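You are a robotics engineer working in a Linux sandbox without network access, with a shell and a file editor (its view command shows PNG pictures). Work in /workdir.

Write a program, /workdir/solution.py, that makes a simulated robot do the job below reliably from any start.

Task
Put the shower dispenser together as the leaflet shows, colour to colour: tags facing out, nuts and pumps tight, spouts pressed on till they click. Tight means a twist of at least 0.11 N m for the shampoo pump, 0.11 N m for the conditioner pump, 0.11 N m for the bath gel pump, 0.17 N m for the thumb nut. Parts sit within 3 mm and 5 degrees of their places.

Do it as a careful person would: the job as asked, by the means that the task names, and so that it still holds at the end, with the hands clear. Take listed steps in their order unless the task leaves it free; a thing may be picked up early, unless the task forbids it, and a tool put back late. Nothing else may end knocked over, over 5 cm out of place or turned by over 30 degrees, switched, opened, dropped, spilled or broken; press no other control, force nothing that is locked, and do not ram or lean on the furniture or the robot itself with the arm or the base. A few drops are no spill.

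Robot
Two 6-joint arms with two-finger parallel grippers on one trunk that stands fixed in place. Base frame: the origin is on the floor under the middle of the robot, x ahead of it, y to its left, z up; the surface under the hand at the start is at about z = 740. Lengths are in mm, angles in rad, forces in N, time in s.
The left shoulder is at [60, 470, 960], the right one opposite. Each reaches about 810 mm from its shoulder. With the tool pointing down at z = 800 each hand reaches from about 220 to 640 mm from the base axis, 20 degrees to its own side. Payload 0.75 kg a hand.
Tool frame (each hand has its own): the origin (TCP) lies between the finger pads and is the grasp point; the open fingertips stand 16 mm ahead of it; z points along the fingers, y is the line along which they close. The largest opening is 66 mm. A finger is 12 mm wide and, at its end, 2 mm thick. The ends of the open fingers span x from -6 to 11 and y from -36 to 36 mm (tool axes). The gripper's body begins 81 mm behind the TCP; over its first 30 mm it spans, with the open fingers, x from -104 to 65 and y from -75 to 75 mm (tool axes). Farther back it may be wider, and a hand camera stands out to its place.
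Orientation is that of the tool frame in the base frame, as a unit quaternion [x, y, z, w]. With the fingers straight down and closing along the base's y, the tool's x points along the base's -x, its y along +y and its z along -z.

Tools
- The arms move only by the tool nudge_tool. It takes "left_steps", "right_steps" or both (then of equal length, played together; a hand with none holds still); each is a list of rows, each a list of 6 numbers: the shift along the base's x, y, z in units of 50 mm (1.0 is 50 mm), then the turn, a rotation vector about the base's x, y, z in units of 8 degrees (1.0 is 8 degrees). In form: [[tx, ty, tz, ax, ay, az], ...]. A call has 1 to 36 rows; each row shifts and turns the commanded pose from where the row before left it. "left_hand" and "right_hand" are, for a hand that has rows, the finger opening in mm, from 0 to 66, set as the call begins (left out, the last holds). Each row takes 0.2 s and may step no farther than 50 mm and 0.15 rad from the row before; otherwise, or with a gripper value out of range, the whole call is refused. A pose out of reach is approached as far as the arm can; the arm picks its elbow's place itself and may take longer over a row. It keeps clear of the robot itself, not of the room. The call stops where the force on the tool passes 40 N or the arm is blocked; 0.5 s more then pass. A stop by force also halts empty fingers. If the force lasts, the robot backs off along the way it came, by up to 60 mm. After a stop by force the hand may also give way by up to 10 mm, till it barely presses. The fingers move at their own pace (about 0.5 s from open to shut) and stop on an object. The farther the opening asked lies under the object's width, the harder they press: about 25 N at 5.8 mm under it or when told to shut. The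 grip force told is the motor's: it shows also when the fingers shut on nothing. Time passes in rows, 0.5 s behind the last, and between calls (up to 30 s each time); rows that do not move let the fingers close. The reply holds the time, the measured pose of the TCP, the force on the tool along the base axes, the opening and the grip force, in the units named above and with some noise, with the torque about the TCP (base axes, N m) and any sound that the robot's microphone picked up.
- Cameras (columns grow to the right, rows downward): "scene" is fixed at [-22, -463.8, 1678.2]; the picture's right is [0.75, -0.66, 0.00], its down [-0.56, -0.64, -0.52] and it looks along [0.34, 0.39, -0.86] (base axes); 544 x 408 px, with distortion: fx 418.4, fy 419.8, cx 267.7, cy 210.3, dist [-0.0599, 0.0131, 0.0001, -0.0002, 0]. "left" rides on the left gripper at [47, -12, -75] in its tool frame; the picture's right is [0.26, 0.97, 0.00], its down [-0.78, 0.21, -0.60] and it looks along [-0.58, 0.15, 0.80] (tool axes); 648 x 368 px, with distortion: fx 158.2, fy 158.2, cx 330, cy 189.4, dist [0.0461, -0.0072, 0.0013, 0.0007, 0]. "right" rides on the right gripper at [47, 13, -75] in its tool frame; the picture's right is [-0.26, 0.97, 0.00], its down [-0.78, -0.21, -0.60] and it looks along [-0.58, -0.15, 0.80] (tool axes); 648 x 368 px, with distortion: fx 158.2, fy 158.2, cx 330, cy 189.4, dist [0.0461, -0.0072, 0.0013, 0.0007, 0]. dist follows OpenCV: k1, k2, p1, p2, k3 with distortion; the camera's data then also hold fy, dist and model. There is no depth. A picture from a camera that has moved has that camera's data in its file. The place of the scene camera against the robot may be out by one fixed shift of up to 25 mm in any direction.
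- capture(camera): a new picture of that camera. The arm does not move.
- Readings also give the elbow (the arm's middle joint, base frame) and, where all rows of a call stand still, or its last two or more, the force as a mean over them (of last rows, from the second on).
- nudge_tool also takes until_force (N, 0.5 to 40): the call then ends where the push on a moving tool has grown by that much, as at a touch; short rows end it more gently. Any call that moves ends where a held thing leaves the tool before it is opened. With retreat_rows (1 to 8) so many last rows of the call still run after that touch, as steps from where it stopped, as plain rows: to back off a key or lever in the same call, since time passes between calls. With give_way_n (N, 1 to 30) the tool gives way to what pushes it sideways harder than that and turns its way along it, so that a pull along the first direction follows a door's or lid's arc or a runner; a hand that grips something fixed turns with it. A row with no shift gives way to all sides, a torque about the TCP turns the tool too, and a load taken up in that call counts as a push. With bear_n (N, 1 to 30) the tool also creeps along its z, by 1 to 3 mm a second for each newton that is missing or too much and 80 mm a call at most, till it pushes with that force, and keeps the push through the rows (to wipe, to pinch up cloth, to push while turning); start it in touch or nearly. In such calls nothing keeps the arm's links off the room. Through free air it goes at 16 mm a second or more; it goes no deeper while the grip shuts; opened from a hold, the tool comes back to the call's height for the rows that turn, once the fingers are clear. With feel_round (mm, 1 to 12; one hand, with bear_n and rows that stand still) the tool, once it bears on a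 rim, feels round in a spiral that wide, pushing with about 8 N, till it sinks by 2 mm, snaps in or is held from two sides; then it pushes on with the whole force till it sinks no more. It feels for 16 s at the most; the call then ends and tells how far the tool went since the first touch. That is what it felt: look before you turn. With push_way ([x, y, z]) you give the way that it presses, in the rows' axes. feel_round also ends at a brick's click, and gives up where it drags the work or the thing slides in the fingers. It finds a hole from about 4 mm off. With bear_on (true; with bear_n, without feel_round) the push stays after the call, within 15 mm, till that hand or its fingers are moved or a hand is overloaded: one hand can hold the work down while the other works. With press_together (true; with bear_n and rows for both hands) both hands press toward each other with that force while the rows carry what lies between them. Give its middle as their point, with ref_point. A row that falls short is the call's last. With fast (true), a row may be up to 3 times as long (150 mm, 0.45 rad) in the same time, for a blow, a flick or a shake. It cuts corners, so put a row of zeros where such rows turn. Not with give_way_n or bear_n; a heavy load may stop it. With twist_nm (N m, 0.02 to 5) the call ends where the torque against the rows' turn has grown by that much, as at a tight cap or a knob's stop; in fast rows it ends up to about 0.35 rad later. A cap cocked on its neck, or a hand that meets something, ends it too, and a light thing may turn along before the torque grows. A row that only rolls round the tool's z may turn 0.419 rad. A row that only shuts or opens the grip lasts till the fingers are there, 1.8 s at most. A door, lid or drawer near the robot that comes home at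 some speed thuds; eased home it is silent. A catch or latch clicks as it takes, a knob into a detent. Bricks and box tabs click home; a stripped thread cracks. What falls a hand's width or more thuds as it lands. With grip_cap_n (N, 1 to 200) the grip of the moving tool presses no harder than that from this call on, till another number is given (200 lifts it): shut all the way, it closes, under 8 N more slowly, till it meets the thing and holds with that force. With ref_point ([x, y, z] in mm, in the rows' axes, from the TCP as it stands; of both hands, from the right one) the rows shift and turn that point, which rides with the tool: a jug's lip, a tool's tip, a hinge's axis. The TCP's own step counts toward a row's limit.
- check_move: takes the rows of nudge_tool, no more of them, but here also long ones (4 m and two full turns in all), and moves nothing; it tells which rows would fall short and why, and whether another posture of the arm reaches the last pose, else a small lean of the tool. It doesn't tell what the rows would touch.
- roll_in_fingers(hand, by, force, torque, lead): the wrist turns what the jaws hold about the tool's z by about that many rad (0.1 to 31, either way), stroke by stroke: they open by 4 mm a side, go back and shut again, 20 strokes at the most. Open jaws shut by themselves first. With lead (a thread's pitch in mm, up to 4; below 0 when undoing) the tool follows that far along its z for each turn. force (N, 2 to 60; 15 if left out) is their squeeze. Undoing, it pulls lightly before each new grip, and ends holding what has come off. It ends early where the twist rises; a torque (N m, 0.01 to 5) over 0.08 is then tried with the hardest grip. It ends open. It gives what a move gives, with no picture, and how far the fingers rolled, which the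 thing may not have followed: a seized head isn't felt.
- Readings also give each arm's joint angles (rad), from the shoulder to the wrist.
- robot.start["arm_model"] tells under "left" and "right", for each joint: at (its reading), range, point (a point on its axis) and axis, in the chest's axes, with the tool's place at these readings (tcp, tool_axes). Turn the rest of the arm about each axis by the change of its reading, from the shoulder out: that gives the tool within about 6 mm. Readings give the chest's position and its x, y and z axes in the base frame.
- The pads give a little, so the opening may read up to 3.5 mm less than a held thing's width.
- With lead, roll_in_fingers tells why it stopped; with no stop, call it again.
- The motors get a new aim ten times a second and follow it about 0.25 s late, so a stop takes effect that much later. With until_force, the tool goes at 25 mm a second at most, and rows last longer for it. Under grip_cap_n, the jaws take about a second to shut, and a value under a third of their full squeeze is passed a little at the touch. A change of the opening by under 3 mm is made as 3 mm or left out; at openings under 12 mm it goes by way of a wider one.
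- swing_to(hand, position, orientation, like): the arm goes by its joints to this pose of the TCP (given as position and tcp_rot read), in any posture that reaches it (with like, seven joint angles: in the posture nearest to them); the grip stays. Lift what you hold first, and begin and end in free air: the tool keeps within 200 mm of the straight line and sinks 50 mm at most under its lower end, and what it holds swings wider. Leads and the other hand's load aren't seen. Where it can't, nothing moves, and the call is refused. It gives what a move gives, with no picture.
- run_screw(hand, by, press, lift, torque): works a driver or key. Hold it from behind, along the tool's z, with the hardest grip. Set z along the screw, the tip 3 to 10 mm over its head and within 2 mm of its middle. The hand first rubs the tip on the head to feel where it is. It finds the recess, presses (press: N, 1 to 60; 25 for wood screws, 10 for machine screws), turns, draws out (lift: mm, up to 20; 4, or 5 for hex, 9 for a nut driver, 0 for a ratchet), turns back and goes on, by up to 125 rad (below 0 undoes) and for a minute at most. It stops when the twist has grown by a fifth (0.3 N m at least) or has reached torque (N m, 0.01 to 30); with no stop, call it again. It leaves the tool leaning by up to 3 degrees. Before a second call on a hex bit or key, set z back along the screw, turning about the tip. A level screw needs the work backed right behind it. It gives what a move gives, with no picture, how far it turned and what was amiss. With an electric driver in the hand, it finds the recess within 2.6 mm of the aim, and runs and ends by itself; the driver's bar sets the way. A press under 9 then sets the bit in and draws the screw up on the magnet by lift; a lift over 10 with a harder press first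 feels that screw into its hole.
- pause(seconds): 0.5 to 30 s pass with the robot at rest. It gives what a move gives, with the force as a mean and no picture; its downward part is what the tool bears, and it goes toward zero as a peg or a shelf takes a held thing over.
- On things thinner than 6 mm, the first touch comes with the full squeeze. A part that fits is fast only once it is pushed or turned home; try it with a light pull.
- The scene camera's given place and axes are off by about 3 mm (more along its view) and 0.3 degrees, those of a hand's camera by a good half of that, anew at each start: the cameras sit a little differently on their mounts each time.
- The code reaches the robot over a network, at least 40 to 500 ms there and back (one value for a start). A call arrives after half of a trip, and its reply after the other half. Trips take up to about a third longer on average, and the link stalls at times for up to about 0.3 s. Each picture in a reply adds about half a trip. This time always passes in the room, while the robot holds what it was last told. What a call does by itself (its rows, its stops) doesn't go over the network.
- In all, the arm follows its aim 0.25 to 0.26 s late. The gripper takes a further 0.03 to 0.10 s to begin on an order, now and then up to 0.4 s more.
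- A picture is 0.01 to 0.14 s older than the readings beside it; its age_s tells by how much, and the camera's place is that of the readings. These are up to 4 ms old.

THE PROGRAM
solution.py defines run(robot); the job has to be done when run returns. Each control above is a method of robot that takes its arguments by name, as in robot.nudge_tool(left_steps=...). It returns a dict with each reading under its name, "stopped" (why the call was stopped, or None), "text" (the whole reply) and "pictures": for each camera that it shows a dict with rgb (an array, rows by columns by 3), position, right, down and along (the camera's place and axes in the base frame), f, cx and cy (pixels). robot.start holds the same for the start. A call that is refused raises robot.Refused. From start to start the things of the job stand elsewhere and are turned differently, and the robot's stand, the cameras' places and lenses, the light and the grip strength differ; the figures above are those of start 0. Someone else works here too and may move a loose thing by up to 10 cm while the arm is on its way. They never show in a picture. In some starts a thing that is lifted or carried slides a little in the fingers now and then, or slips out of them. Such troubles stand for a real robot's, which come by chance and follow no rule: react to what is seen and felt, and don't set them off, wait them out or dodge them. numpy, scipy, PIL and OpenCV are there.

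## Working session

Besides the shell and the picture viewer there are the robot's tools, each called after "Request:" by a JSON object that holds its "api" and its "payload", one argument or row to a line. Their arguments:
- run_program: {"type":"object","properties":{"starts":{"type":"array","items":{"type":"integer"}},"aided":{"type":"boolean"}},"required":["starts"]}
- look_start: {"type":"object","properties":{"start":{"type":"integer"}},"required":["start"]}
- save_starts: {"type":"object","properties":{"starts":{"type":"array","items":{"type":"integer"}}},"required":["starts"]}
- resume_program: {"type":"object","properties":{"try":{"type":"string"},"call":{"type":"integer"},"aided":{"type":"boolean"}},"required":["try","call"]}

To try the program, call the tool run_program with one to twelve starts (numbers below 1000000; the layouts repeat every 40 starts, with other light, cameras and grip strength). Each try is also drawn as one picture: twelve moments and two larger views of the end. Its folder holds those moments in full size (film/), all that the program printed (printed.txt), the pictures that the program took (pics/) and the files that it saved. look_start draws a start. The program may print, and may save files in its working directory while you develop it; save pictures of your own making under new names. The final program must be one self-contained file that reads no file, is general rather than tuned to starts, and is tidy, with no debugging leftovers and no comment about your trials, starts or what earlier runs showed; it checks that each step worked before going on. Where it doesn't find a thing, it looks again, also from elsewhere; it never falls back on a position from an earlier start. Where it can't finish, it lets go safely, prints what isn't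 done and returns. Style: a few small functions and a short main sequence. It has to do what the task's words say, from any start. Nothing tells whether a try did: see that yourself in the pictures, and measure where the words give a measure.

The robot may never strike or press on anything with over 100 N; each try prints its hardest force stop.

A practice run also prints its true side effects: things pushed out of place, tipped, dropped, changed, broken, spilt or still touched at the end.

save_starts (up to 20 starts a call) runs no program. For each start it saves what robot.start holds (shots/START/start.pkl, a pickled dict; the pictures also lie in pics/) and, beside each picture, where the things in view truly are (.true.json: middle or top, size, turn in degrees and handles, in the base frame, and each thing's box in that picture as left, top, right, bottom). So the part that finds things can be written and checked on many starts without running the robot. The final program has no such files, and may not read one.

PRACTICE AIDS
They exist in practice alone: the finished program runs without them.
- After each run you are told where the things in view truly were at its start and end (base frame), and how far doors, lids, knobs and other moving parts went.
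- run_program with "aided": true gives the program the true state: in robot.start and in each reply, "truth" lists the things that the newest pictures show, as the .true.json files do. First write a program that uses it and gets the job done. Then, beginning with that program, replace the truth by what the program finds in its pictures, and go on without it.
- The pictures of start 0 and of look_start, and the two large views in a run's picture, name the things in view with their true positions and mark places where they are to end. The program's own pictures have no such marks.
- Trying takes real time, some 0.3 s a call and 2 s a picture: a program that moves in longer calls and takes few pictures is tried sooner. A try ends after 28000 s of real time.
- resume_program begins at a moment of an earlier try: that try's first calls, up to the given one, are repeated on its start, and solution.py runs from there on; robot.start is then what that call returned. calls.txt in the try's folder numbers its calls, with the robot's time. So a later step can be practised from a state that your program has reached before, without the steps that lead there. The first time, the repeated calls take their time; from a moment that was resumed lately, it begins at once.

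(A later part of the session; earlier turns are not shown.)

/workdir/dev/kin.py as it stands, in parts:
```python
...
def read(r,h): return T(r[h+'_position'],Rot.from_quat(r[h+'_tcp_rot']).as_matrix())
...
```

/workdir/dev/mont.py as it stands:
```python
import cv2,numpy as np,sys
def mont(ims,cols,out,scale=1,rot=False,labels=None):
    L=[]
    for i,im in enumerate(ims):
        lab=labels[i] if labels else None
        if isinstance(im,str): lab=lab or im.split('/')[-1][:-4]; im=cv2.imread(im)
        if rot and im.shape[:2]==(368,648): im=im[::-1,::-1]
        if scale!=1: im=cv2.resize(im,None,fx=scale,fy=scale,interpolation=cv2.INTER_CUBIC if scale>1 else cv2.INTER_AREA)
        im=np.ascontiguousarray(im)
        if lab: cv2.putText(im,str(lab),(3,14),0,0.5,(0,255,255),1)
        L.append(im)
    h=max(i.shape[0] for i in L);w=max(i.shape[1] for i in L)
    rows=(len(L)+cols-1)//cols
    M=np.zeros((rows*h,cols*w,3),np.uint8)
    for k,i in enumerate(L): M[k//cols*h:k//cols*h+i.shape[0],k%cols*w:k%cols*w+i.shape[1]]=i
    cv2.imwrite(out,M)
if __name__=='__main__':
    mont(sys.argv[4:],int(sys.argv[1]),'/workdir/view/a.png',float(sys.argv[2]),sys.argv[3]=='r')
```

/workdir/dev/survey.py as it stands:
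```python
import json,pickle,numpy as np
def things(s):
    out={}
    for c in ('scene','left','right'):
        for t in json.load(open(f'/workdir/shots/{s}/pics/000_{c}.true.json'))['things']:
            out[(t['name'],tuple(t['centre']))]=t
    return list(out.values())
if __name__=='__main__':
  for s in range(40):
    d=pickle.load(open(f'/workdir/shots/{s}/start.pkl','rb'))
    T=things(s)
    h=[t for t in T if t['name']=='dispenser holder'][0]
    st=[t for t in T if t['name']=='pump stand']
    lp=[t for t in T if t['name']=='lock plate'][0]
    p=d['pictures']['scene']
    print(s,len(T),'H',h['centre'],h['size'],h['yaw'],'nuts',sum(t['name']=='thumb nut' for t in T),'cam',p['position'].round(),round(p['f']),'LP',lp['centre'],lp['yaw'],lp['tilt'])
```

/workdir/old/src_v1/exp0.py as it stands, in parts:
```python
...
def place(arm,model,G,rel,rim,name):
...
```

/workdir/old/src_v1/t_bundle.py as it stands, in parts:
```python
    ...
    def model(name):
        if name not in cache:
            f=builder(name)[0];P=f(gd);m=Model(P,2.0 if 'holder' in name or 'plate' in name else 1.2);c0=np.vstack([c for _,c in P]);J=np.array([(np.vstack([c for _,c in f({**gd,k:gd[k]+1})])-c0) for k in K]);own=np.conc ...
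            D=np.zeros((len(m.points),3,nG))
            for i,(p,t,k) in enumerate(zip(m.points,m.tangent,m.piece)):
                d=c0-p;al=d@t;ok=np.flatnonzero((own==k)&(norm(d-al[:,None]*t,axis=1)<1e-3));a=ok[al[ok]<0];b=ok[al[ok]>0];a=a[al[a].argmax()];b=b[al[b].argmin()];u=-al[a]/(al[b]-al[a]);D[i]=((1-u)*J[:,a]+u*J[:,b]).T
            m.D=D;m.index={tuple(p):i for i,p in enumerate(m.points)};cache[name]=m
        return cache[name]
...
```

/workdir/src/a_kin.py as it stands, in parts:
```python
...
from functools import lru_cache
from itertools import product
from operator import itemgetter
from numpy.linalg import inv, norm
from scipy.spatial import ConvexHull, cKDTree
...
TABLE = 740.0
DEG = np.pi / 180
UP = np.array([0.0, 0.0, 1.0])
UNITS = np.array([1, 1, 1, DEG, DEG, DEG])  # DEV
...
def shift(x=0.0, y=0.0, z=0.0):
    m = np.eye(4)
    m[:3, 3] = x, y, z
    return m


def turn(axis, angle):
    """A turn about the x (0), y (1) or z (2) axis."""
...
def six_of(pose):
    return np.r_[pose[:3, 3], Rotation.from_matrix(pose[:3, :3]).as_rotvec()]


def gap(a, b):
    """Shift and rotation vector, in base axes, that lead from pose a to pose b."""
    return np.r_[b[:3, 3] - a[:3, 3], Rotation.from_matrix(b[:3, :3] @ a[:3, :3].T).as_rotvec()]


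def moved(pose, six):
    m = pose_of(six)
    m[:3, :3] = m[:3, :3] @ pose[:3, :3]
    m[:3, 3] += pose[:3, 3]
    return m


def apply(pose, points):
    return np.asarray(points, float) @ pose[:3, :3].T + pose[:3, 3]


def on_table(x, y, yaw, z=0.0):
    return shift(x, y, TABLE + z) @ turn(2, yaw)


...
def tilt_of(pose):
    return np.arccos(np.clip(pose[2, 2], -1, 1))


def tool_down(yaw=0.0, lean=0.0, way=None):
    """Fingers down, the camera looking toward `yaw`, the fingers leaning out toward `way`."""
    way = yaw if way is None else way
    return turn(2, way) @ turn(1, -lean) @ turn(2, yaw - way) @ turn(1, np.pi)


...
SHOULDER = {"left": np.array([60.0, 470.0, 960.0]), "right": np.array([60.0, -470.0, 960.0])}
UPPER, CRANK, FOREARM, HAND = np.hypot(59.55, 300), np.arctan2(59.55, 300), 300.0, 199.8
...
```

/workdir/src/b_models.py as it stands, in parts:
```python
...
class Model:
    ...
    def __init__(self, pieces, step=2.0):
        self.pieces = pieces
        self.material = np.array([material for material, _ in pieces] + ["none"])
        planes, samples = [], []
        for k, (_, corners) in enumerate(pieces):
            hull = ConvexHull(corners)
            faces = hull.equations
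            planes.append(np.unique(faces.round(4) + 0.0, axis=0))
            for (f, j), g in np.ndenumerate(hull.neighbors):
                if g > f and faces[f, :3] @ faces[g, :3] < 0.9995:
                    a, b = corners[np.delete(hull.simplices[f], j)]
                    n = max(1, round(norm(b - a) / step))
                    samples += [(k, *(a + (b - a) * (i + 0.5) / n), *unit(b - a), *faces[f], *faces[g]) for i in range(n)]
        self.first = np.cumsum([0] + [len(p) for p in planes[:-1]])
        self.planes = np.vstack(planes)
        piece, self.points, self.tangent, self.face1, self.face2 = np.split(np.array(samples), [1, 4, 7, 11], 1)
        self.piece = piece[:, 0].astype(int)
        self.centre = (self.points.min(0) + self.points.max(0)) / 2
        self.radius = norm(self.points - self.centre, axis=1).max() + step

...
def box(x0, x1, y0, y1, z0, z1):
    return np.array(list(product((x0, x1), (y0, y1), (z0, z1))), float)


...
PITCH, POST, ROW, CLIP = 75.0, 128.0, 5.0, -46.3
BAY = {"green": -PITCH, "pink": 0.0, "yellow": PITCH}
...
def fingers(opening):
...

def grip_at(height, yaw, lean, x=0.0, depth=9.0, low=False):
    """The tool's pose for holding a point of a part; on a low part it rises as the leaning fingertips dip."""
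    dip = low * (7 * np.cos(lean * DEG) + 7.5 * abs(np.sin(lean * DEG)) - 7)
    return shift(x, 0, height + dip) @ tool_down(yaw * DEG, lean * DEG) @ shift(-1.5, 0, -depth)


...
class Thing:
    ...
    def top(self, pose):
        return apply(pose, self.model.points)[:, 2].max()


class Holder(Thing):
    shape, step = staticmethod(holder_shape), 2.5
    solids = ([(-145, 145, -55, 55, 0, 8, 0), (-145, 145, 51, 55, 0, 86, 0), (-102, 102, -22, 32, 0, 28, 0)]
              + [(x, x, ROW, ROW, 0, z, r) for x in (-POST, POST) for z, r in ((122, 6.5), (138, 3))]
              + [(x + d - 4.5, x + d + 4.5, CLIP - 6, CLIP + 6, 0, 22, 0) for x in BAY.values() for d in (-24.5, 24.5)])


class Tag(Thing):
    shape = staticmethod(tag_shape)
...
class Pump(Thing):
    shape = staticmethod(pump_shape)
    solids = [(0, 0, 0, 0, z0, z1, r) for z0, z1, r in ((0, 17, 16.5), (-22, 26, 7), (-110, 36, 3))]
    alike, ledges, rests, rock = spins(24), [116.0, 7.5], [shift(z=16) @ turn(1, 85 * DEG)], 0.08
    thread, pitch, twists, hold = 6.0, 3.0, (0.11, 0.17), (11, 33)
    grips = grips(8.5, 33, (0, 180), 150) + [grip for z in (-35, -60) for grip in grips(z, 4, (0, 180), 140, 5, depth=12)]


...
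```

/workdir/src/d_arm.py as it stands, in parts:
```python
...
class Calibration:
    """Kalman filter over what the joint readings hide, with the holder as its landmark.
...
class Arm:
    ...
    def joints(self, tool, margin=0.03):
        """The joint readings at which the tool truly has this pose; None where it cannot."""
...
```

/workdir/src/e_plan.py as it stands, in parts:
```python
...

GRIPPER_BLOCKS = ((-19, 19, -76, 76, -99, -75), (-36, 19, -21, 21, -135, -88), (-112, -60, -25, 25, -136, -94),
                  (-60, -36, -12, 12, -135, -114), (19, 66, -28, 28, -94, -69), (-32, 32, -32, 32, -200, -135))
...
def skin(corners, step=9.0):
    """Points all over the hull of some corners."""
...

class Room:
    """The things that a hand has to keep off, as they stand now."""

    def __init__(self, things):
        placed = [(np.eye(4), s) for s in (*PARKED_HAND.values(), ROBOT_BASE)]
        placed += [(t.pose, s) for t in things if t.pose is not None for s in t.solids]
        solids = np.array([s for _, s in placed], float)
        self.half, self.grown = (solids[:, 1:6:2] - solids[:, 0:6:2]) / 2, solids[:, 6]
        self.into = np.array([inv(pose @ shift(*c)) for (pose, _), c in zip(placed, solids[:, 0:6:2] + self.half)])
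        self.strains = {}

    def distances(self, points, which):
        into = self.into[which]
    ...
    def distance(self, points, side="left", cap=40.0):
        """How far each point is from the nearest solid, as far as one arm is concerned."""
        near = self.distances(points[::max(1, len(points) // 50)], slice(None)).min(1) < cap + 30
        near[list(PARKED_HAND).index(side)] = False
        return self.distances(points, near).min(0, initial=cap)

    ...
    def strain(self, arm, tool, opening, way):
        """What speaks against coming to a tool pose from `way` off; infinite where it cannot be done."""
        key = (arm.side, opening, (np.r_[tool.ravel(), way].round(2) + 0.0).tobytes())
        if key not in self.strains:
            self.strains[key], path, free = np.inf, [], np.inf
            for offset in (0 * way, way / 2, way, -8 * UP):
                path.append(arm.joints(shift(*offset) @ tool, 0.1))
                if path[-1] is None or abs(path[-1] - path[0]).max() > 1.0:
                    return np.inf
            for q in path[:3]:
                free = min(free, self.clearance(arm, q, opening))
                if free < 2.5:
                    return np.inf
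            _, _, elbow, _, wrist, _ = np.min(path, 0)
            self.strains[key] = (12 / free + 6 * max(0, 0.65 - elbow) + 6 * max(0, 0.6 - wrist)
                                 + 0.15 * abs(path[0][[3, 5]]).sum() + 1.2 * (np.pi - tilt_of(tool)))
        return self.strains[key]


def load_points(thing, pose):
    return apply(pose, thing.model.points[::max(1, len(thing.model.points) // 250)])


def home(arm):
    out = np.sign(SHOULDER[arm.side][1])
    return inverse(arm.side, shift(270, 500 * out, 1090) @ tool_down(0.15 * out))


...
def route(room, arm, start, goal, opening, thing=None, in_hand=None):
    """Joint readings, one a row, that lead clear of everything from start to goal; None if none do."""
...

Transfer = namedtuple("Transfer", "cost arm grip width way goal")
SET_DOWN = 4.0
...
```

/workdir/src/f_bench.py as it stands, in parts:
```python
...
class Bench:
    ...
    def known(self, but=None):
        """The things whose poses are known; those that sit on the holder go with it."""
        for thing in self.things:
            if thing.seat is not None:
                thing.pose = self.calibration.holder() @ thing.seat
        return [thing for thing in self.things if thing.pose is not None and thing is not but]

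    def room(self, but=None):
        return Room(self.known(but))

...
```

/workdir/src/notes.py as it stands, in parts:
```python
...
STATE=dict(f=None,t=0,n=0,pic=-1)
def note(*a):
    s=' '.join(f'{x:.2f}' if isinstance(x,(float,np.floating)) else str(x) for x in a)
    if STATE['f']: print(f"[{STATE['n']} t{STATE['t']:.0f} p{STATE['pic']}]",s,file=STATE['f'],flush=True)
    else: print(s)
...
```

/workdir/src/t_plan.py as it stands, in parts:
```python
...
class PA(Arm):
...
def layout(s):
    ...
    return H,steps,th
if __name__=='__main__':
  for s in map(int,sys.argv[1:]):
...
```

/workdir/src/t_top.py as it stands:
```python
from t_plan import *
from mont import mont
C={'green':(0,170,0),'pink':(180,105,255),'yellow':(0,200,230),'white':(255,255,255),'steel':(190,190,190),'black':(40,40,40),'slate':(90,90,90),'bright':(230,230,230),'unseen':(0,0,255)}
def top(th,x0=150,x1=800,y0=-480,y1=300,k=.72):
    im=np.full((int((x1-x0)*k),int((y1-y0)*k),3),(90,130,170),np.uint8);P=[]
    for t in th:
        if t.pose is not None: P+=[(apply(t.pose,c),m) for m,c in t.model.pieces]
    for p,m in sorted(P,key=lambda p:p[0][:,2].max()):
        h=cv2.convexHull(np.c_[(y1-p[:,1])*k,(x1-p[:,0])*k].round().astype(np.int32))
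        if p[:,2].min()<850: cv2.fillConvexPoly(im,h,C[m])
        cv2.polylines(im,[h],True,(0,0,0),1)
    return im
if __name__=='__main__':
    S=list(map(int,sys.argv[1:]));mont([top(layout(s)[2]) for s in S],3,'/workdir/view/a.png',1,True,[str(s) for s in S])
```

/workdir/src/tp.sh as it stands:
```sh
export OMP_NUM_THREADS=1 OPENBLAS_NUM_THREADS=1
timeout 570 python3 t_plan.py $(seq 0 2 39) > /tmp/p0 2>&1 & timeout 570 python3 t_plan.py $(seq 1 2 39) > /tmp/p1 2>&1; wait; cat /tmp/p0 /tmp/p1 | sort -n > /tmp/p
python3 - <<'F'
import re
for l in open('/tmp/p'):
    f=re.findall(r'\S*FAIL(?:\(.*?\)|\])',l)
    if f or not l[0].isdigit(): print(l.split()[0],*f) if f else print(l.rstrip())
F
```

View /workdir/view/a.png

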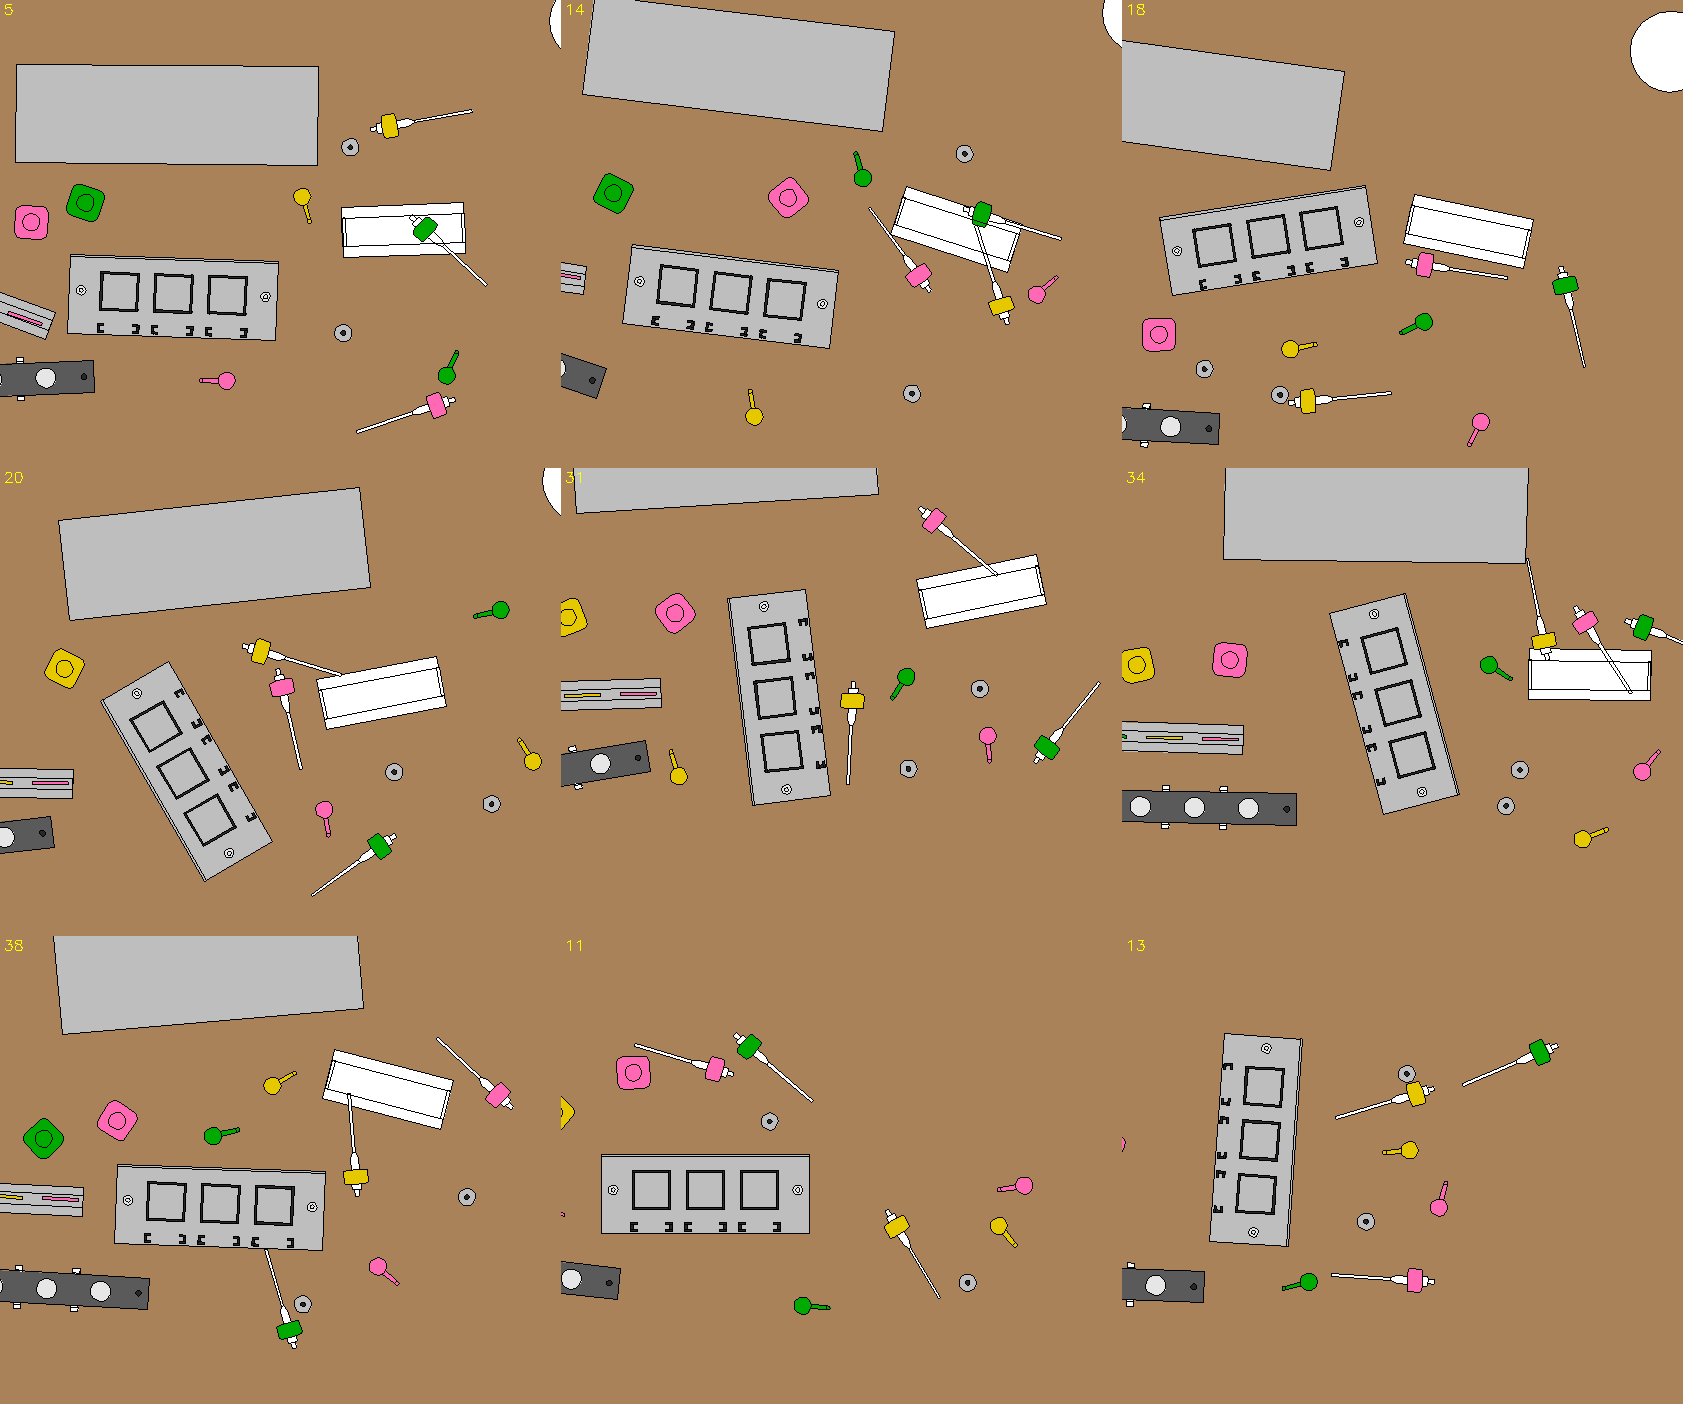

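```bash
cd /workdir/src; export OMP_NUM_THREADS=1 OPENBLAS_NUM_THREADS=1; python3 - <<'E'
from t_plan import *
cal=Calibration();arms=[PA(x,cal) for x in SHOULDER]
def feas(room,pose,h,w,yaws,leans,sides,rise=45,x=0,low=False,depth=9):
    out=[]
    for a,y,l,sd in product(arms,yaws,leans,sides):
        tool=pose@shift(x,0,h+abs(np.sin(sd*DEG))*(w/2+2)*low+low*3*(l!=0))@tool_down(y*DEG,l*DEG)@turn(0,sd*DEG)@shift(-1.5,0,-depth)
        c=room.strain(a,tool,w,rise*UP)
        if c<np.inf: out.append((abs(sd),round(c),a.side[0],y,l,sd))
    return len(out),[o[1:] for o in sorted(out)[:4]]
for s,k in((9,2),(26,2),(35,0)):
    H,steps,th=layout(s);p=steps[0][k];G=H.pose@p.place;room=Room([t for t in th if isinstance(t,(Holder,Fixture))])
    print(s,six_of(H.pose)/UNITS,G[:2,3],feas(room,G,26,15,(0,180),range(-70,71,5),range(-8,9,2)),feas(room,G,27,60,(90,270),range(-70,71,5),range(-8,9,2)))
H,steps,th=layout(29);p=steps[2][0];G=H.pose@p.place;room=Room([H])
for x in(0,37,-37,100,-100): print(29,x,six_of(H.pose)/UNITS,feas(room,G,3,54,(0,180),range(-70,71,5),range(-8,9,2),x=x))
for s,st,xy in((11,3,(543,11)),(15,3,(495,7)),(14,5,(554,-119)),(25,5,(642,-58)),(38,5,(523,5)),(38,5,(592,-78))):
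    H,steps,th=layout(s);p=min((p for p in steps[st] if p.pose is not None),key=lambda p:norm(p.pose[:2,3]-xy));fx=[t for t in th if isinstance(t,(Holder,Fixture))]
    for x in sum(steps[:st],[]): x.pose=H.pose@x.place
    for R in (fx,fx+sum(steps[:st],[])): print(s,p.name,feas(Room(R),p.pose,9 if st==3 else 11,36,range(0,360,10),range(-60,61,5),(-20,-10,0,10,20),low=True))
E
```

```text
9 [513.   4. 740.   0.   0.  57.] [592.68  41.68] (0, []) (0, [])
26 [514.  80. 740.   0.   0.  -4.] [585.59  28.58] (16, [(2, 'l', 0, 45, 2), (3, 'l', 0, 50, 2), (2, 'l', 0, 40, 4), (2, 'l', 0, 45, 4)]) (0, [])
35 [468. -35. 740.   0.   0. 136.] [554.11 -53.79] (0, []) (0, [])
29 0 [599. -86. 740.   0.   0. -89.] (31, [(4, 'r', 180, 50, 0), (4, 'r', 180, 55, 0), (3, 'r', 180, 45, 2), (3, 'r', 180, 50, 2)])
29 37 [599. -86. 740.   0.   0. -89.] (68, [(2, 'r', 0, -55, 0), (2, 'r', 0, -50, 0), (2, 'r', 0, -45, 0), (2, 'r', 0, -40, 0)])
29 -37 [599. -86. 740.   0.   0. -89.] (15, [(2, 'r', 180, 55, 4), (2, 'r', 180, 60, 4), (2, 'r', 180, 65, 4), (2, 'r', 180, 50, 6)])
29 100 [599. -86. 740.   0.   0. -89.] (167, [(1, 'r', 0, -30, 0), (1, 'r', 180, 30, 0), (1, 'r', 180, 35, 0), (2, 'r', 0, -70, 0)])
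29 -100 [599. -86. 740.   0.   0. -89.] (10, [(2, 'l', 0, 55, -8), (2, 'l', 0, 60, -8), (2, 'l', 0, 65, -8), (2, 'l', 180, -70, 8)])
11 thumb nut (0, [])
11 thumb nut (0, [])
15 thumb nut (3, [(3, 'r', 260, 0, -20), (3, 'r', 280, 5, -20), (5, 'r', 250, -10, -20)])
15 thumb nut (0, [])
14 shampoo spout (32, [(4, 'r', 230, 45, 0), (2, 'r', 190, 15, -10), (2, 'r', 200, 25, -10), (2, 'r', 210, 35, -10)])
14 shampoo spout (29, [(2, 'r', 190, 15, -10), (2, 'r', 200, 25, -10), (2, 'r', 210, 35, -10), (2, 'r', 210, 40, -10)])
25 bath gel spout (0, [])
25 bath gel spout (0, [])
38 shampoo spout (0, [])
38 shampoo spout (0, [])
38 bath gel spout (22, [(3, 'r', 340, 30, 0), (5, 'r', 330, 35, 0), (2, 'r', 320, 25, -10), (3, 'r', 320, 30, -10)])
38 bath gel spout (22, [(3, 'r', 340, 30, 0), (5, 'r', 330, 35, 0), (2, 'r', 320, 25, -10), (3, 'r', 320, 30, -10)])
```

```bash
cd /workdir/src; export OMP_NUM_THREADS=1 OPENBLAS_NUM_THREADS=1; python3 - <<'E'
s=open('b_models.py').read()
s=s.replace("def grip_at(height, yaw, lean, x=0.0, depth=9.0, low=False):","def grip_at(height, yaw, lean, x=0.0, y=0.0, depth=9.0, low=False):").replace("return shift(x, 0, height + dip)","return shift(x, y, height + dip)")
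s=s.replace("""for x in BAY.values() for d in (-24.5, 24.5)])
""","""for x in BAY.values() for d in (-24.5, 24.5)])
    grips = [grip for x, y, yaw in ((-100, ROW, 90), (-75, -20, 0), (-25, ROW, 90), (0, -20, 0), (25, ROW, 90), (75, -20, 0), (100, ROW, 90))
             for grip in grips(18, 4, (yaw, yaw + 180), 50, x=x, y=y, low=True)]
""")
s=s.replace("""    grips = grips(8.5, 33, (0, 180), 150) + [grip for z in (-35, -60) for grip in grips(z, 4, (0, 180), 140, 5, depth=12)]
""","""    grips = [grip for z, width, roll, depth, cost in ((8.5, 33, 0, 9, 0), (8.5, 33, 10, 9, 0.7), (8.5, 33, 19, 11, 1.5), (8.5, 33, 27, 13, 3),
                                                      (-35, 4, 0, 10, 5), (-35, 4, 20, 12, 5), (-35, 4, 35, 12, 6), (-70, 4, 0, 13, 7))
             for grip in grips(z, width, {roll, -roll, 180 + roll, 180 - roll}, 140, cost, depth=depth)]
""")
open('b_models.py','w').write(s)

s=open('a_kin.py').read()
s=s.replace("from itertools import product\n","from heapq import heapify, heappop, heappush\nfrom itertools import islice, product\n").replace("from operator import itemgetter\n","from operator import itemgetter\n")
open('a_kin.py','w').write(s)

s=open('e_plan.py').read()
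s=s.replace('''    """The things that a hand has to keep off, as they stand now."""

    def __init__(self, things):
''','''    """What a hand has to keep off: the robot itself, and some things, each at a pose."""

    def __init__(self, poses):
''').replace("placed += [(t.pose, s) for t in things if t.pose is not None for s in t.solids]","placed += [(pose, s) for thing, pose in poses.items() for s in thing.solids]")
s=s.replace('''        key = (arm.side, opening,''','''        if norm(tool[:3, 3] - tool[:3, 2] * HAND - SHOULDER[arm.side]) > UPPER + FOREARM:
            return np.inf
        key = (arm.side, opening,''').replace("+ 1.2 * (np.pi - tilt_of(tool)))","+ leaning(tool))")
s=s.replace('''class Room:''','''def leaning(tool):
    return 1.2 * np.arccos(min(1, -tool[2, 2]))


class Room:''')
i=s.index('Transfer = namedtuple')
s=s[:i]+'''Hold = namedtuple("Hold", "cost arm grip width pose way then", defaults=[None] * 3)
SET_DOWN = 4.0
WIDE, NARROW = 16, 10


def way_up(thing, pose, grip, ledges=()):
    """The rise from a grip that takes the fingers clear of the thing, and the thing clear of its ledges."""
    return UP * max(thing.top(pose) - pose[2] @ grip[:, 3] + 45, max(ledges, default=0) + 20)


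def ranked(room, holds, spare):
    """Those of some holds that an open hand can come to, each with its strain added, the cheapest first."""
    queue = [(hold.cost + leaning(hold.pose @ hold.grip) + 0.4, False, k) for k, hold in enumerate(holds)]
    heapify(queue)
    while queue:
        cost, final, k = heappop(queue)
        hold = holds[k]
        if final:
            yield hold._replace(cost=cost)
        else:
            strain = room.strain(hold.arm, hold.pose @ hold.grip, min(66, hold.width + spare), hold.way)
            if strain < np.inf:
                heappush(queue, (hold.cost + strain, True, k))


def all_holds(arms, thing):
    return [Hold(cost, arm, grip, width) for (cost, grip, width), arm in product(thing.grips, arms)]


def takes(room, holds, thing, pose):
    """Those of the holds by which a thing can be taken from a pose, from above or along the fingers."""
    pose = shift(z=max(0, TABLE - apply(pose, np.r_[[[0, 0, 0]], thing.model.points])[:, 2].min())) @ pose
    options = []
    for hold in holds:
        along = (pose @ hold.grip)[:3, 2]
        if along[2] < -0.3:
            options.append(hold._replace(pose=pose, way=way_up(thing, pose, hold.grip)))
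        if -0.95 < along[2] < -0.3:
            options.append(hold._replace(pose=pose, way=15 * UP - 55 * along, cost=hold.cost + 1))
    return ranked(room, options, WIDE)


def puts(room, holds, thing, goal, ledges=()):
    """Those of the holds by which a thing can be put down at a goal, or in a pose that looks the same."""
    goals, ways = [goal @ spin for spin in thing.alike], [way_up(thing, goal, hold.grip, ledges) for hold in holds]
    return ranked(room, [Hold(*hold[:4], pose, way, hold) for hold, way in zip(holds, ways) for pose in goals
                         if pose[2] @ hold.grip[:, 2] < 0.1], NARROW)


def free_spots(room, thing):
    """Poses just above the bare table with room around them, those that both hands reach easily first."""
    rest = min(thing.rests, key=lambda rest: rest[2, 3])
    rest = shift(*-apply(rest, thing.model.centre)[:2]) @ rest
    yaws = np.arange(0, 2 * np.pi / (len(thing.alike) if rest[2, 2] > 0.9 else 1), np.pi / 4)
    spots = []
    for x, y, yaw in product(range(250, 581, 35), range(-455, 456, 35), yaws):
        pose = on_table(x, y, yaw, SET_DOWN) @ rest
        points = load_points(thing, pose)[::10]
        free = room.distance(np.r_[points, points + 70 * UP], cap=60).min()
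        if free > 18:
            spots.append((np.hypot(x - 60, abs(y) + 470) - 3 * free, pose))
    return [pose for _, pose in sorted(spots, key=itemgetter(0))]


def set_downs(room, holds, thing, onward=None):
    """Ways to set a thing down on the table; with `onward`, so that one of those holds can take it again."""
    found = []
    for k, spot in enumerate(free_spots(room, thing) if holds else []):
        for more in [0] if onward is None else [hold.cost for hold in islice(takes(room, onward, thing, spot), 1)]:
            found += [put._replace(cost=put.cost + more + 3) for put in islice(puts(room, holds, thing, spot), 1)]
        if k > 60 and len(found) > 15:
            break
    return sorted(found, key=itemgetter(0))[:6]


def transfers(room, arms, holds, thing, goal):
    """Ways to bring a held thing to a goal, or else to a spot where it can be gripped anew, the best first."""
    found = list(islice(puts(room, holds, thing, goal, thing.ledges), 6))
    if not found or found[0].cost > 11:
        usual = [hold for hold in all_holds(arms, thing) if hold.cost <= 2 and (thing.rests[0] @ hold.grip)[2, 2] < -0.6]
        onward = [put for hold in usual for put in islice(puts(room, [hold], thing, goal, thing.ledges), 1)]
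        found += set_downs(room, holds[:12] * bool(onward), thing, onward)
    return sorted(found, key=itemgetter(0))


def best_stroke(room, arms, thing, place):
    """How to turn a part on its thread with the least ado: (worth, arm, grip, first angle, last angle)."""
    height, width = thing.hold
    angles, best = np.arange(-24, 25) * 15 * DEG, (0,)
    for lean, arm in product(range(0, 61, 6), arms):
        grip = grip_at(height, 0, lean, low=True) @ shift(1.5)
        low, last = None, None
        for angle in angles if best[0] < (6 if lean < 12 else 3.2) / (1 + lean / 40) else ():
            tool = place @ turn(2, angle) @ grip
            q = arm.joints(tool) if room.strain(arm, tool, width + NARROW, 30 * UP) < 8 else None
            low = angle if q is None or last is None or abs(q - last).max() > 0.6 else max(low, angle - 5.5)
            last = q
            best = max(best, ((angle - low) / (1 + lean / 40), arm, grip, angle, low), key=itemgetter(0))
    return best


# ---------------------------------------------------------------- making room


def hardship(arms, steps, poses, holder, part):
    """How awkward it will be to take a part and fit it, with the holder and the other things at these poses."""
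    before = sum(steps[:[part in step for step in steps].index(True)], [])
    room = Room({**{thing: pose for thing, pose in poses.items() if thing.place is None},
                 **{thing: poses[holder] @ thing.place for thing in before}})
    holds, goal = all_holds(arms, part), poses[holder] @ part.place
    costs = [next(takes(room, holds, part, poses[part]), [30])[0]] if part in poses else []
    if part.thread:
        costs.append(2.5 + 1.5 / (best_stroke(room, arms, part, goal)[0] + 0.05))
    else:
        costs.append(next(puts(room, holds, part, goal, part.ledges), [30])[0])
    return sum(max(0, cost - 3) for cost in costs)


def dragged(pose, point, pull):
    """Where the holder ends when it is dragged by one of its points."""
    for _ in range(8):
        x, y, _ = pose[:3, :3] @ point
        spin = (x * pull[1] - y * pull[0]) / 8 / (x * x + y * y + 140 ** 2)
        pose = moved(pose, [pull[0] / 8 + spin * y, pull[1] / 8 - spin * x, 0, 0, 0, spin])
    return pose


def best_pull(arms, steps, poses, holder):
    """A hold on the holder and a pull that make the job much easier; None if there is no need or no way."""
    now = {part: hardship(arms, steps, poses, holder, part) for part in sum(steps, [])}
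    least, best = sum(now.values()) - 4, None
    note('hardship', {p.name: round(c) for p, c in now.items() if c > 0.5})  # DEV
    others, pose = Room({thing: pose for thing, pose in poses.items() if thing is not holder}), poses[holder]
    outline = skin(box(-145, 145, -55, 55, 2, 8))
    room, free = Room(poses), min(12, others.distance(apply(pose, outline)).min())
    holds = {round(hold.grip[0, 3] / 90): hold for hold in list(takes(room, all_holds(arms, holder), holder, pose))[::-1]}
    for length, angle, hold in product((45, 25, 75), range(0, 360, 30), holds.values()):
        pull = apply(turn(2, angle * DEG), (length, 0, 0))
        way = [dragged(pose, hold.grip[:3, 3], pull * share) for share in (0.5, 1)]
        total, then = length / 50, {**poses, holder: way[1]}
        if total < least and all(others.distance(apply(at, outline)).min() >= free for at in way):
            total += (hold.cost + Room(then).strain(hold.arm, way[1] @ hold.grip, hold.width + NARROW, hold.way)) / 4
            for part in sorted(now, key=now.get, reverse=True):
                total += hardship(arms, steps, then, holder, part) if total < least else 0
            if total < least:
                least, best = total, (hold, way[1])
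    return best
'''
open('e_plan.py','w').write(s)
s=open('b_models.py').read()
s=s.replace("return apply(pose, self.model.points)[:, 2].max()","return (self.model.corners @ pose[2, :3]).max() + pose[2, 3]").replace("        self.pieces = pieces\n","        self.pieces, self.corners = pieces, np.vstack([corners for _, corners in pieces])\n")
open('b_models.py','w').write(s)
s=open('f_bench.py').read()
s=s.replace("return Room(self.known(but))","return Room({thing: thing.pose for thing in self.known(but)})")
open('f_bench.py','w').write(s)
s=open('t_plan.py').read()
s=s[:s.index("if __name__")]+'''def RM(th,but=None): return Room({t:t.pose for t in th if t.pose is not None and t is not but})
if __name__=='__main__':
  notes.STATE['f']=open('/tmp/tp_notes'+sys.argv[1],'w')
  for s in map(int,sys.argv[1:]):
    H,steps,th=layout(s);cal=Calibration();arms=[PA(x,cal) for x in SHOULDER];out=[];t0=time.time();H0=H.pose;note('start',s)
    for k in range(3):
        b=best_pull(arms,steps,{t:t.pose for t in th if t.pose is not None},H)
        if b is None: break
        H.pose=b[1];g=gap(H0,H.pose)/UNITS;out.append(f'PULL({g[0]:.0f},{g[1]:.0f},{g[5]:.0f})')
    t1=time.time()
    for step in steps:
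        side=SHOULDER['left' if isinstance(step[0],(Tag,Refill,Plate)) else 'right']
        for p in sorted(step,key=lambda p:-norm((H.pose@p.place)[:3,3]-side)):
            G=H.pose@p.place@shift(z=p.thread);o=type(p).__name__[:2]
            for k in range(3):
                if p.pose is None: o+='?';break
                room=RM(th,p);tk=list(takes(room,all_holds(arms,p),p,p.pose));m=None
                for c in transfers(room,arms,tk,p,G):
                    a=c.arm;q1=a.joints(shift(*c.then.way)@c.then.pose@c.grip);direct=norm((c.pose-G)[:3,3])<1;q2=a.joints(shift(*c.way)@c.pose@c.grip)
                    if not route(RM(th),a,a.q,q1,min(66,c.width+WIDE)): o+='a'
                    elif not route(room,a,q1,q2,c.width,p,inv(c.grip)): o+='b'
                    else: m=c;break
                if m is None:
                    o+=f'!FAIL({p.name[:4]} {p.pose[0,3]:.0f},{p.pose[1,3]:.0f} takes {len(tk)} free {len(list(takes(RM([t for t in th if t.place is None]),all_holds(arms,p),p,p.pose)))} puts {len(list(islice(puts(room,all_holds(arms,p),p,G,p.ledges),3)))})';break
                o+=f"{a.side[0].upper()}{m.cost:.0f}";[setattr(x,'q',home(x)) for x in arms];a.q=q2;p.pose=m.pose
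                if direct: break
                p.pose=shift(z=-SET_DOWN)@min((m.pose@x for x in p.alike),key=lambda x:x[2,0].round(3));o+='>'
            p.pose=H.pose@p.place
            if p.thread:
                b=best_stroke(RM(th,p),arms,p,p.pose);o+=f'[{180-tilt_of(b[2])/DEG:.0f}:{b[3]-b[4]:.1f}]'.replace('[0:5.5]','') if b[0] else '[FAIL]'
            out+=[o]*(len(o)>4)
    print(s,*out,round(t1-t0),round(time.time()-t1),flush=True)
'''
open('t_plan.py','w').write(s)
E
bash tp.sh; grep PULL /tmp/p | sed 's/!FAIL([^)]*)/!/g'; wc -l /tmp/p
```

```text
1 Pubbbbbb!FAIL(sham 328,-292 takes 59 free 61 puts 3)
5 Spa!FAIL(sham 279,-320 takes 93 free 93 puts 3)
7 Pu!FAIL(sham 496,-28 takes 0 free 0 puts 3)
9 Ta!FAIL(bath 403,313 takes 87 free 113 puts 0) Pl!FAIL(lock 322,257 takes 86 free 86 puts 3) Pu!FAIL(sham 619,-274 takes 0 free 0 puts 3)
11 Nu!FAIL(thum 543,11 takes 0 free 0 puts 3) Pu!FAIL(sham 641,33 takes 0 free 0 puts 3)
13 Nu!FAIL(thum 609,-95 takes 0 free 30 puts 3)
14 Pubbbbbb!FAIL(sham 500,-292 takes 16 free 16 puts 3) Sp!FAIL(sham 554,-119 takes 0 free 0 puts 3)
15 Nu!FAIL(thum 495,7 takes 0 free 0 puts 3)
17 Pu!FAIL(cond 562,-79 takes 0 free 0 puts 3) Sp!FAIL(bath 540,-162 takes 0 free 3 puts 3)
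22 Pubbbb!FAIL(cond 228,4 takes 33 free 77 puts 3)
24 Pu!FAIL(cond 510,-262 takes 0 free 0 puts 3) Pubbbbbb!FAIL(bath 445,-315 takes 71 free 77 puts 3)
25 Sp!FAIL(bath 642,-58 takes 0 free 0 puts 3)
26 Ta!FAIL(bath 453,280 takes 49 free 93 puts 0)
29 Pl!FAIL(lock 360,129 takes 106 free 106 puts 0)
31 NuR6[FAIL] Pu!FAIL(cond 722,-224 takes 0 free 0 puts 3)
33 Pu!FAIL(cond 579,47 takes 0 free 0 puts 3)
34 Pl!FAIL(lock 329,200 takes 92 free 92 puts 3) Pubbbbbb!FAIL(cond 579,-348 takes 5 free 5 puts 3) Pubbbbbb!FAIL(bath 569,-284 takes 9 free 9 puts 3)
35 Ta!FAIL(sham 401,311 takes 27 free 100 puts 0)
38 Sp!FAIL(sham 523,5 takes 0 free 0 puts 3) Sp!FAIL(bath 592,-78 takes 0 free 0 puts 3)
40 /tmp/p
```

```bash
cd /workdir/src; export OMP_NUM_THREADS=1 OPENBLAS_NUM_THREADS=1; sed -i 's/, (-102, 102, -22, 32, 0, 28, 0)\]/]/' b_models.py; (timeout 560 python3 t_plan.py 9 11 15 25 26 7 > /tmp/p0 2>&1 &  timeout 560 python3 t_plan.py 29 31 35 38 33 17 > /tmp/p1 2>&1; wait); cat /tmp/p0 /tmp/p1; cat /tmp/tp_notes9 /tmp/tp_notes29 | cut -c11-260
```

```text
9 TaL6>R2 TaL7>R3 Ta!FAIL(bath 403,313 takes 87 free 113 puts 0) Pl!FAIL(lock 322,257 takes 86 free 86 puts 3) NuL3[36:2.1] PuR8>L4[30:1.8] PuR4[30:1.6] Pu!FAIL(sham 619,-274 takes 0 free 0 puts 3)[6:2.6] SpR8>L4 2 13
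11 PULL(-63,-38,4) Pu!FAIL(sham 641,33 takes 0 free 0 puts 3) 15 6
15 PULL(-21,12,2) NuR9>L2 PuR8>L3 SpR7>L1 5 14
25 NuR6>L2 NuR3[12:2.4] PuR5[24:2.4] PuR3[36:1.6] PuR4[24:1.8] SpR6>L3 Sp!FAIL(bath 642,-58 takes 0 free 0 puts 3) 1 9
26 PULL(-22,12,-0) TaL7>L1 NuL4[36:1.0] PuR5[36:2.1] PuR12>R3 SpR8>L4 SpR10 3 11
7 PULL(-20,2,4) 8 5
29 PULL(-12,-22,-1) TaL5>R1 TaL6>R2 TaL8>R4 ReL6>R3 ReL8>R3 RebL6 NuL5[42:1.0] NuR2[6:2.9] PuR4[42:1.3] PuR6[36:1.8] PuR4[18:2.1] 4 12
31 PULL(-65,36,-3) NuR4[30:1.6] PuR4[18:2.1] Pu!FAIL(cond 722,-224 takes 0 free 0 puts 3) SpL10>L4 12 8
35 PULL(-22,-13,1) TaL9>R3 5 7
38 PuR3[18:2.4] Sp!FAIL(sham 523,5 takes 0 free 0 puts 3) Sp!FAIL(bath 592,-78 takes 0 free 0 puts 3) 3 6
33 PULL(-21,-13,1) PuR12>L3 SpR6>L1 SpR5>L1 11 11
17 PULL(-21,-12,-2) TaL7>R1 TaL7>R1 RebbbbbL3 NuR3[6:2.4] 10 10
 start 9
 hardship {'bath gel tag': 27, 'thumb nut': 1, 'shampoo pump': 27, 'conditioner pump': 1, 'bath gel pump': 1}
 start 11
 hardship {'thumb nut': 27, 'shampoo pump': 27, 'conditioner pump': 3}
 hardship {'shampoo pump': 27, 'conditioner pump': 2}
 start 15
 hardship {'thumb nut': 27}
 hardship {}
 start 25
 hardship {'shampoo refill': 1, 'conditioner pump': 1, 'bath gel pump': 1, 'bath gel spout': 27}
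 start 26
 hardship {'bath gel tag': 27, 'thumb nut': 4, 'shampoo pump': 1, 'bath gel pump': 1}
 hardship {'thumb nut': 2, 'shampoo pump': 1, 'bath gel pump': 1}
 start 7
 hardship {'shampoo pump': 27}
 hardship {}
 start 29
 hardship {'lock plate': 27, 'thumb nut': 2, 'shampoo pump': 3, 'conditioner pump': 2, 'bath gel pump': 1}
 hardship {'thumb nut': 2, 'shampoo pump': 2, 'conditioner pump': 1, 'bath gel pump': 1}
 start 31
 hardship {'shampoo refill': 1, 'thumb nut': 30, 'conditioner pump': 28, 'bath gel pump': 2}
 hardship {'shampoo refill': 1, 'thumb nut': 1, 'conditioner pump': 27, 'bath gel pump': 1}
 start 35
 hardship {'shampoo tag': 27}
 hardship {}
 start 38
 hardship {'bath gel pump': 3, 'shampoo spout': 27, 'bath gel spout': 27}
 start 33
 hardship {'conditioner pump': 27}
 hardship {}
 start 17
 hardship {'conditioner pump': 27, 'bath gel spout': 27}
 hardship {'bath gel spout': 1}
```

```bash
cd /workdir/src; export OMP_NUM_THREADS=1 OPENBLAS_NUM_THREADS=1; sed -i 's/y0=-480,y1=300,k=.72/y0=-480,y1=480,k=.56/' t_top.py; python3 t_top.py 9 25 1 22 24 26; python3 - <<'E'
from t_plan import *
cal=Calibration();arms=[PA(x,cal) for x in SHOULDER]
for s in (9,25,38,14):
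    H,steps,th=layout(s);tk=list(takes(RM(th),all_holds(arms,H),H,H.pose));print(s,len(tk),{round(h.grip[0,3]/90):round(h.cost) for h in tk[::-1]},RM(th,H).distance(apply(H.pose,skin(box(-145,145,-55,55,2,8)))).min())
E
```

```text
9 0 {} 40.0
25 12 {0: 2} 18.22921595702139
38 75 {1: 3, 0: 1, -1: 4} 1.7265031801870054
14 71 {0: 1, 1: 2, -1: 3} 40.0
```

View /workdir/view/a.png

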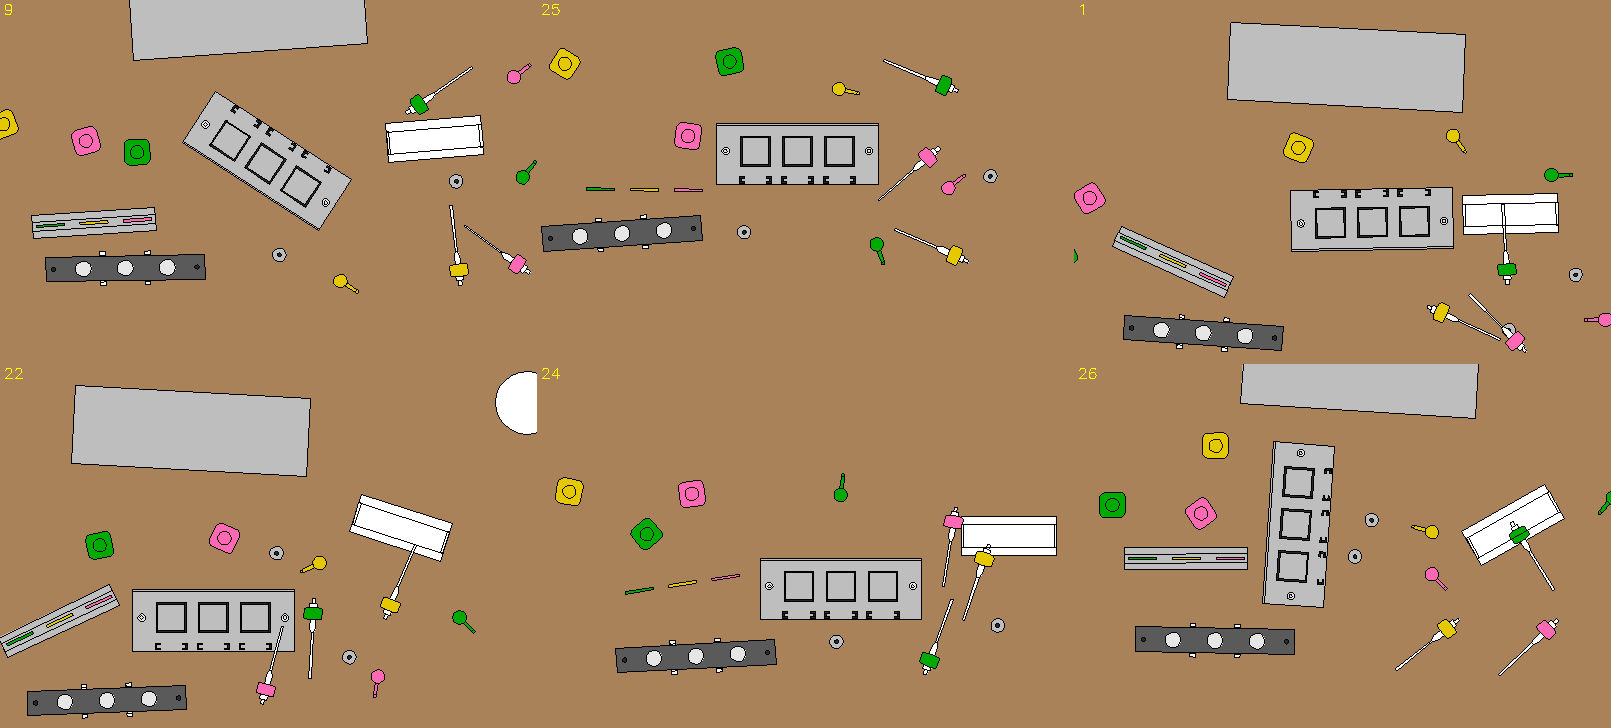

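```bash
cd /workdir/src; export OMP_NUM_THREADS=1 OPENBLAS_NUM_THREADS=1; sed -i 's/((-19, 19, -76, 76, -99, -75)/((-19, 19, -75.5, 75.5, -99, -78)/' e_plan.py; cat > /tmp/bf.py <<'E'
import sys; sys.path.insert(0,'/workdir/src')
from t_plan import *
cal=Calibration();arms=[PA(x,cal) for x in SHOULDER]
for s,k in eval(sys.argv[1]):
    H,steps,th=layout(s);p=steps[4][k];room=RM([t for t in th if t.place is None]);P=p.pose;head=np.arctan2(P[1,2],P[0,2]);print(s,P[:2,3],head/DEG)
    for z,w in((30,6),(22,13),(8.5,33),(-10,10),(-35,4),(-55,4),(-75,4),(-95,4)):
        c=apply(P,(0,0,z));out=[]
        for a,y,l,sd in product(arms,range(0,360,15),range(-60,61,10),range(-40,41,10)):
            O=tool_down(head+y*DEG,l*DEG)@turn(0,sd*DEG);m=np.arcsin(abs(O[:3,1]@P[:3,2]))/DEG
            if m>62: continue
            op=w+14+m/4;T=shift(*c)@O@shift(-1.5,0,-11);lo=apply(T,box(-4,9,-op/2-2.5,op/2+2.5,16,16))[:,2].min();up=max(0,TABLE+1-lo)
            if up>6: continue
            st=room.strain(a,shift(z=up)@T,op,40*UP)
            if st<np.inf: out.append((round(m),round(st),a.side[0],y,l,sd,round(up)))
        print('  ',z,len(out),sorted(out,key=lambda o:o[0]/10+o[1]+o[6])[:3])
E
python3 /tmp/bf.py "(9,0),(31,1)" > /tmp/p0 & python3 /tmp/bf.py "(11,0),(24,1)"; wait; cat /tmp/p0
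```

```text
11 [641.09  32.72] 49.0
   30 0 []
   22 0 []
   8.5 0 []
   -10 0 []
   -35 0 []
   -55 0 []
   -75 0 []
   -95 3 [(5, 4, 'r', 180, -40, 10, 6), (15, 4, 'r', 15, 40, 0, 6), (15, 6, 'r', 195, -40, 0, 4)]
24 [ 510.27 -261.74] -9.0
   30 29 [(0, 2, 'r', 180, 20, 0, 0), (10, 2, 'r', 195, 20, 10, 0), (1, 3, 'r', 0, 10, 30, 0)]
   22 17 [(10, 2, 'r', 195, 20, 10, 0), (15, 2, 'r', 195, 20, 0, 0), (0, 4, 'r', 180, 20, 0, 0)]
   8.5 7 [(39, 2, 'r', 225, 20, 10, 0), (59, 2, 'r', 240, 20, 0, 0), (59, 4, 'r', 240, 10, 0, 0)]
   -10 1 [(56, 3, 'r', 300, 20, 20, 1)]
   -35 6 [(5, 5, 'r', 330, 40, -40, 3), (10, 5, 'r', 330, 30, -40, 4), (22, 4, 'r', 135, -30, 40, 4)]
   -55 26 [(15, 5, 'r', 15, 50, 0, 1), (12, 5, 'r', 345, 20, -10, 2), (11, 5, 'r', 180, -40, 20, 3)]
   -75 32 [(15, 5, 'r', 345, 10, 0, 1), (0, 4, 'r', 0, 50, 0, 4), (15, 5, 'r', 195, -40, 0, 2)]
   -95 15 [(0, 4, 'r', 180, -40, 0, 4), (0, 4, 'r', 0, 40, 0, 6), (15, 5, 'r', 195, -40, 0, 4)]
9 [ 618.7  -274.36] 124.71087519553673
   30 0 []
   22 0 []
   8.5 0 []
   -10 0 []
   -35 0 []
   -55 1 [(11, 5, 'r', 180, -30, -30, 4)]
   -75 6 [(1, 3, 'r', 180, -10, -20, 3), (59, 3, 'r', 240, 10, 0, 0), (30, 5, 'r', 210, 20, 0, 1)]
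   -95 8 [(1, 2, 'r', 180, -10, -20, 6), (2, 3, 'r', 180, 0, -20, 5), (30, 3, 'r', 210, 20, 0, 3)]
31 [ 721.76 -224.03] 49.0014494357767
   30 0 []
   22 0 []
   8.5 0 []
   -10 0 []
   -35 0 []
   -55 0 []
   -75 0 []
   -95 0 []
```

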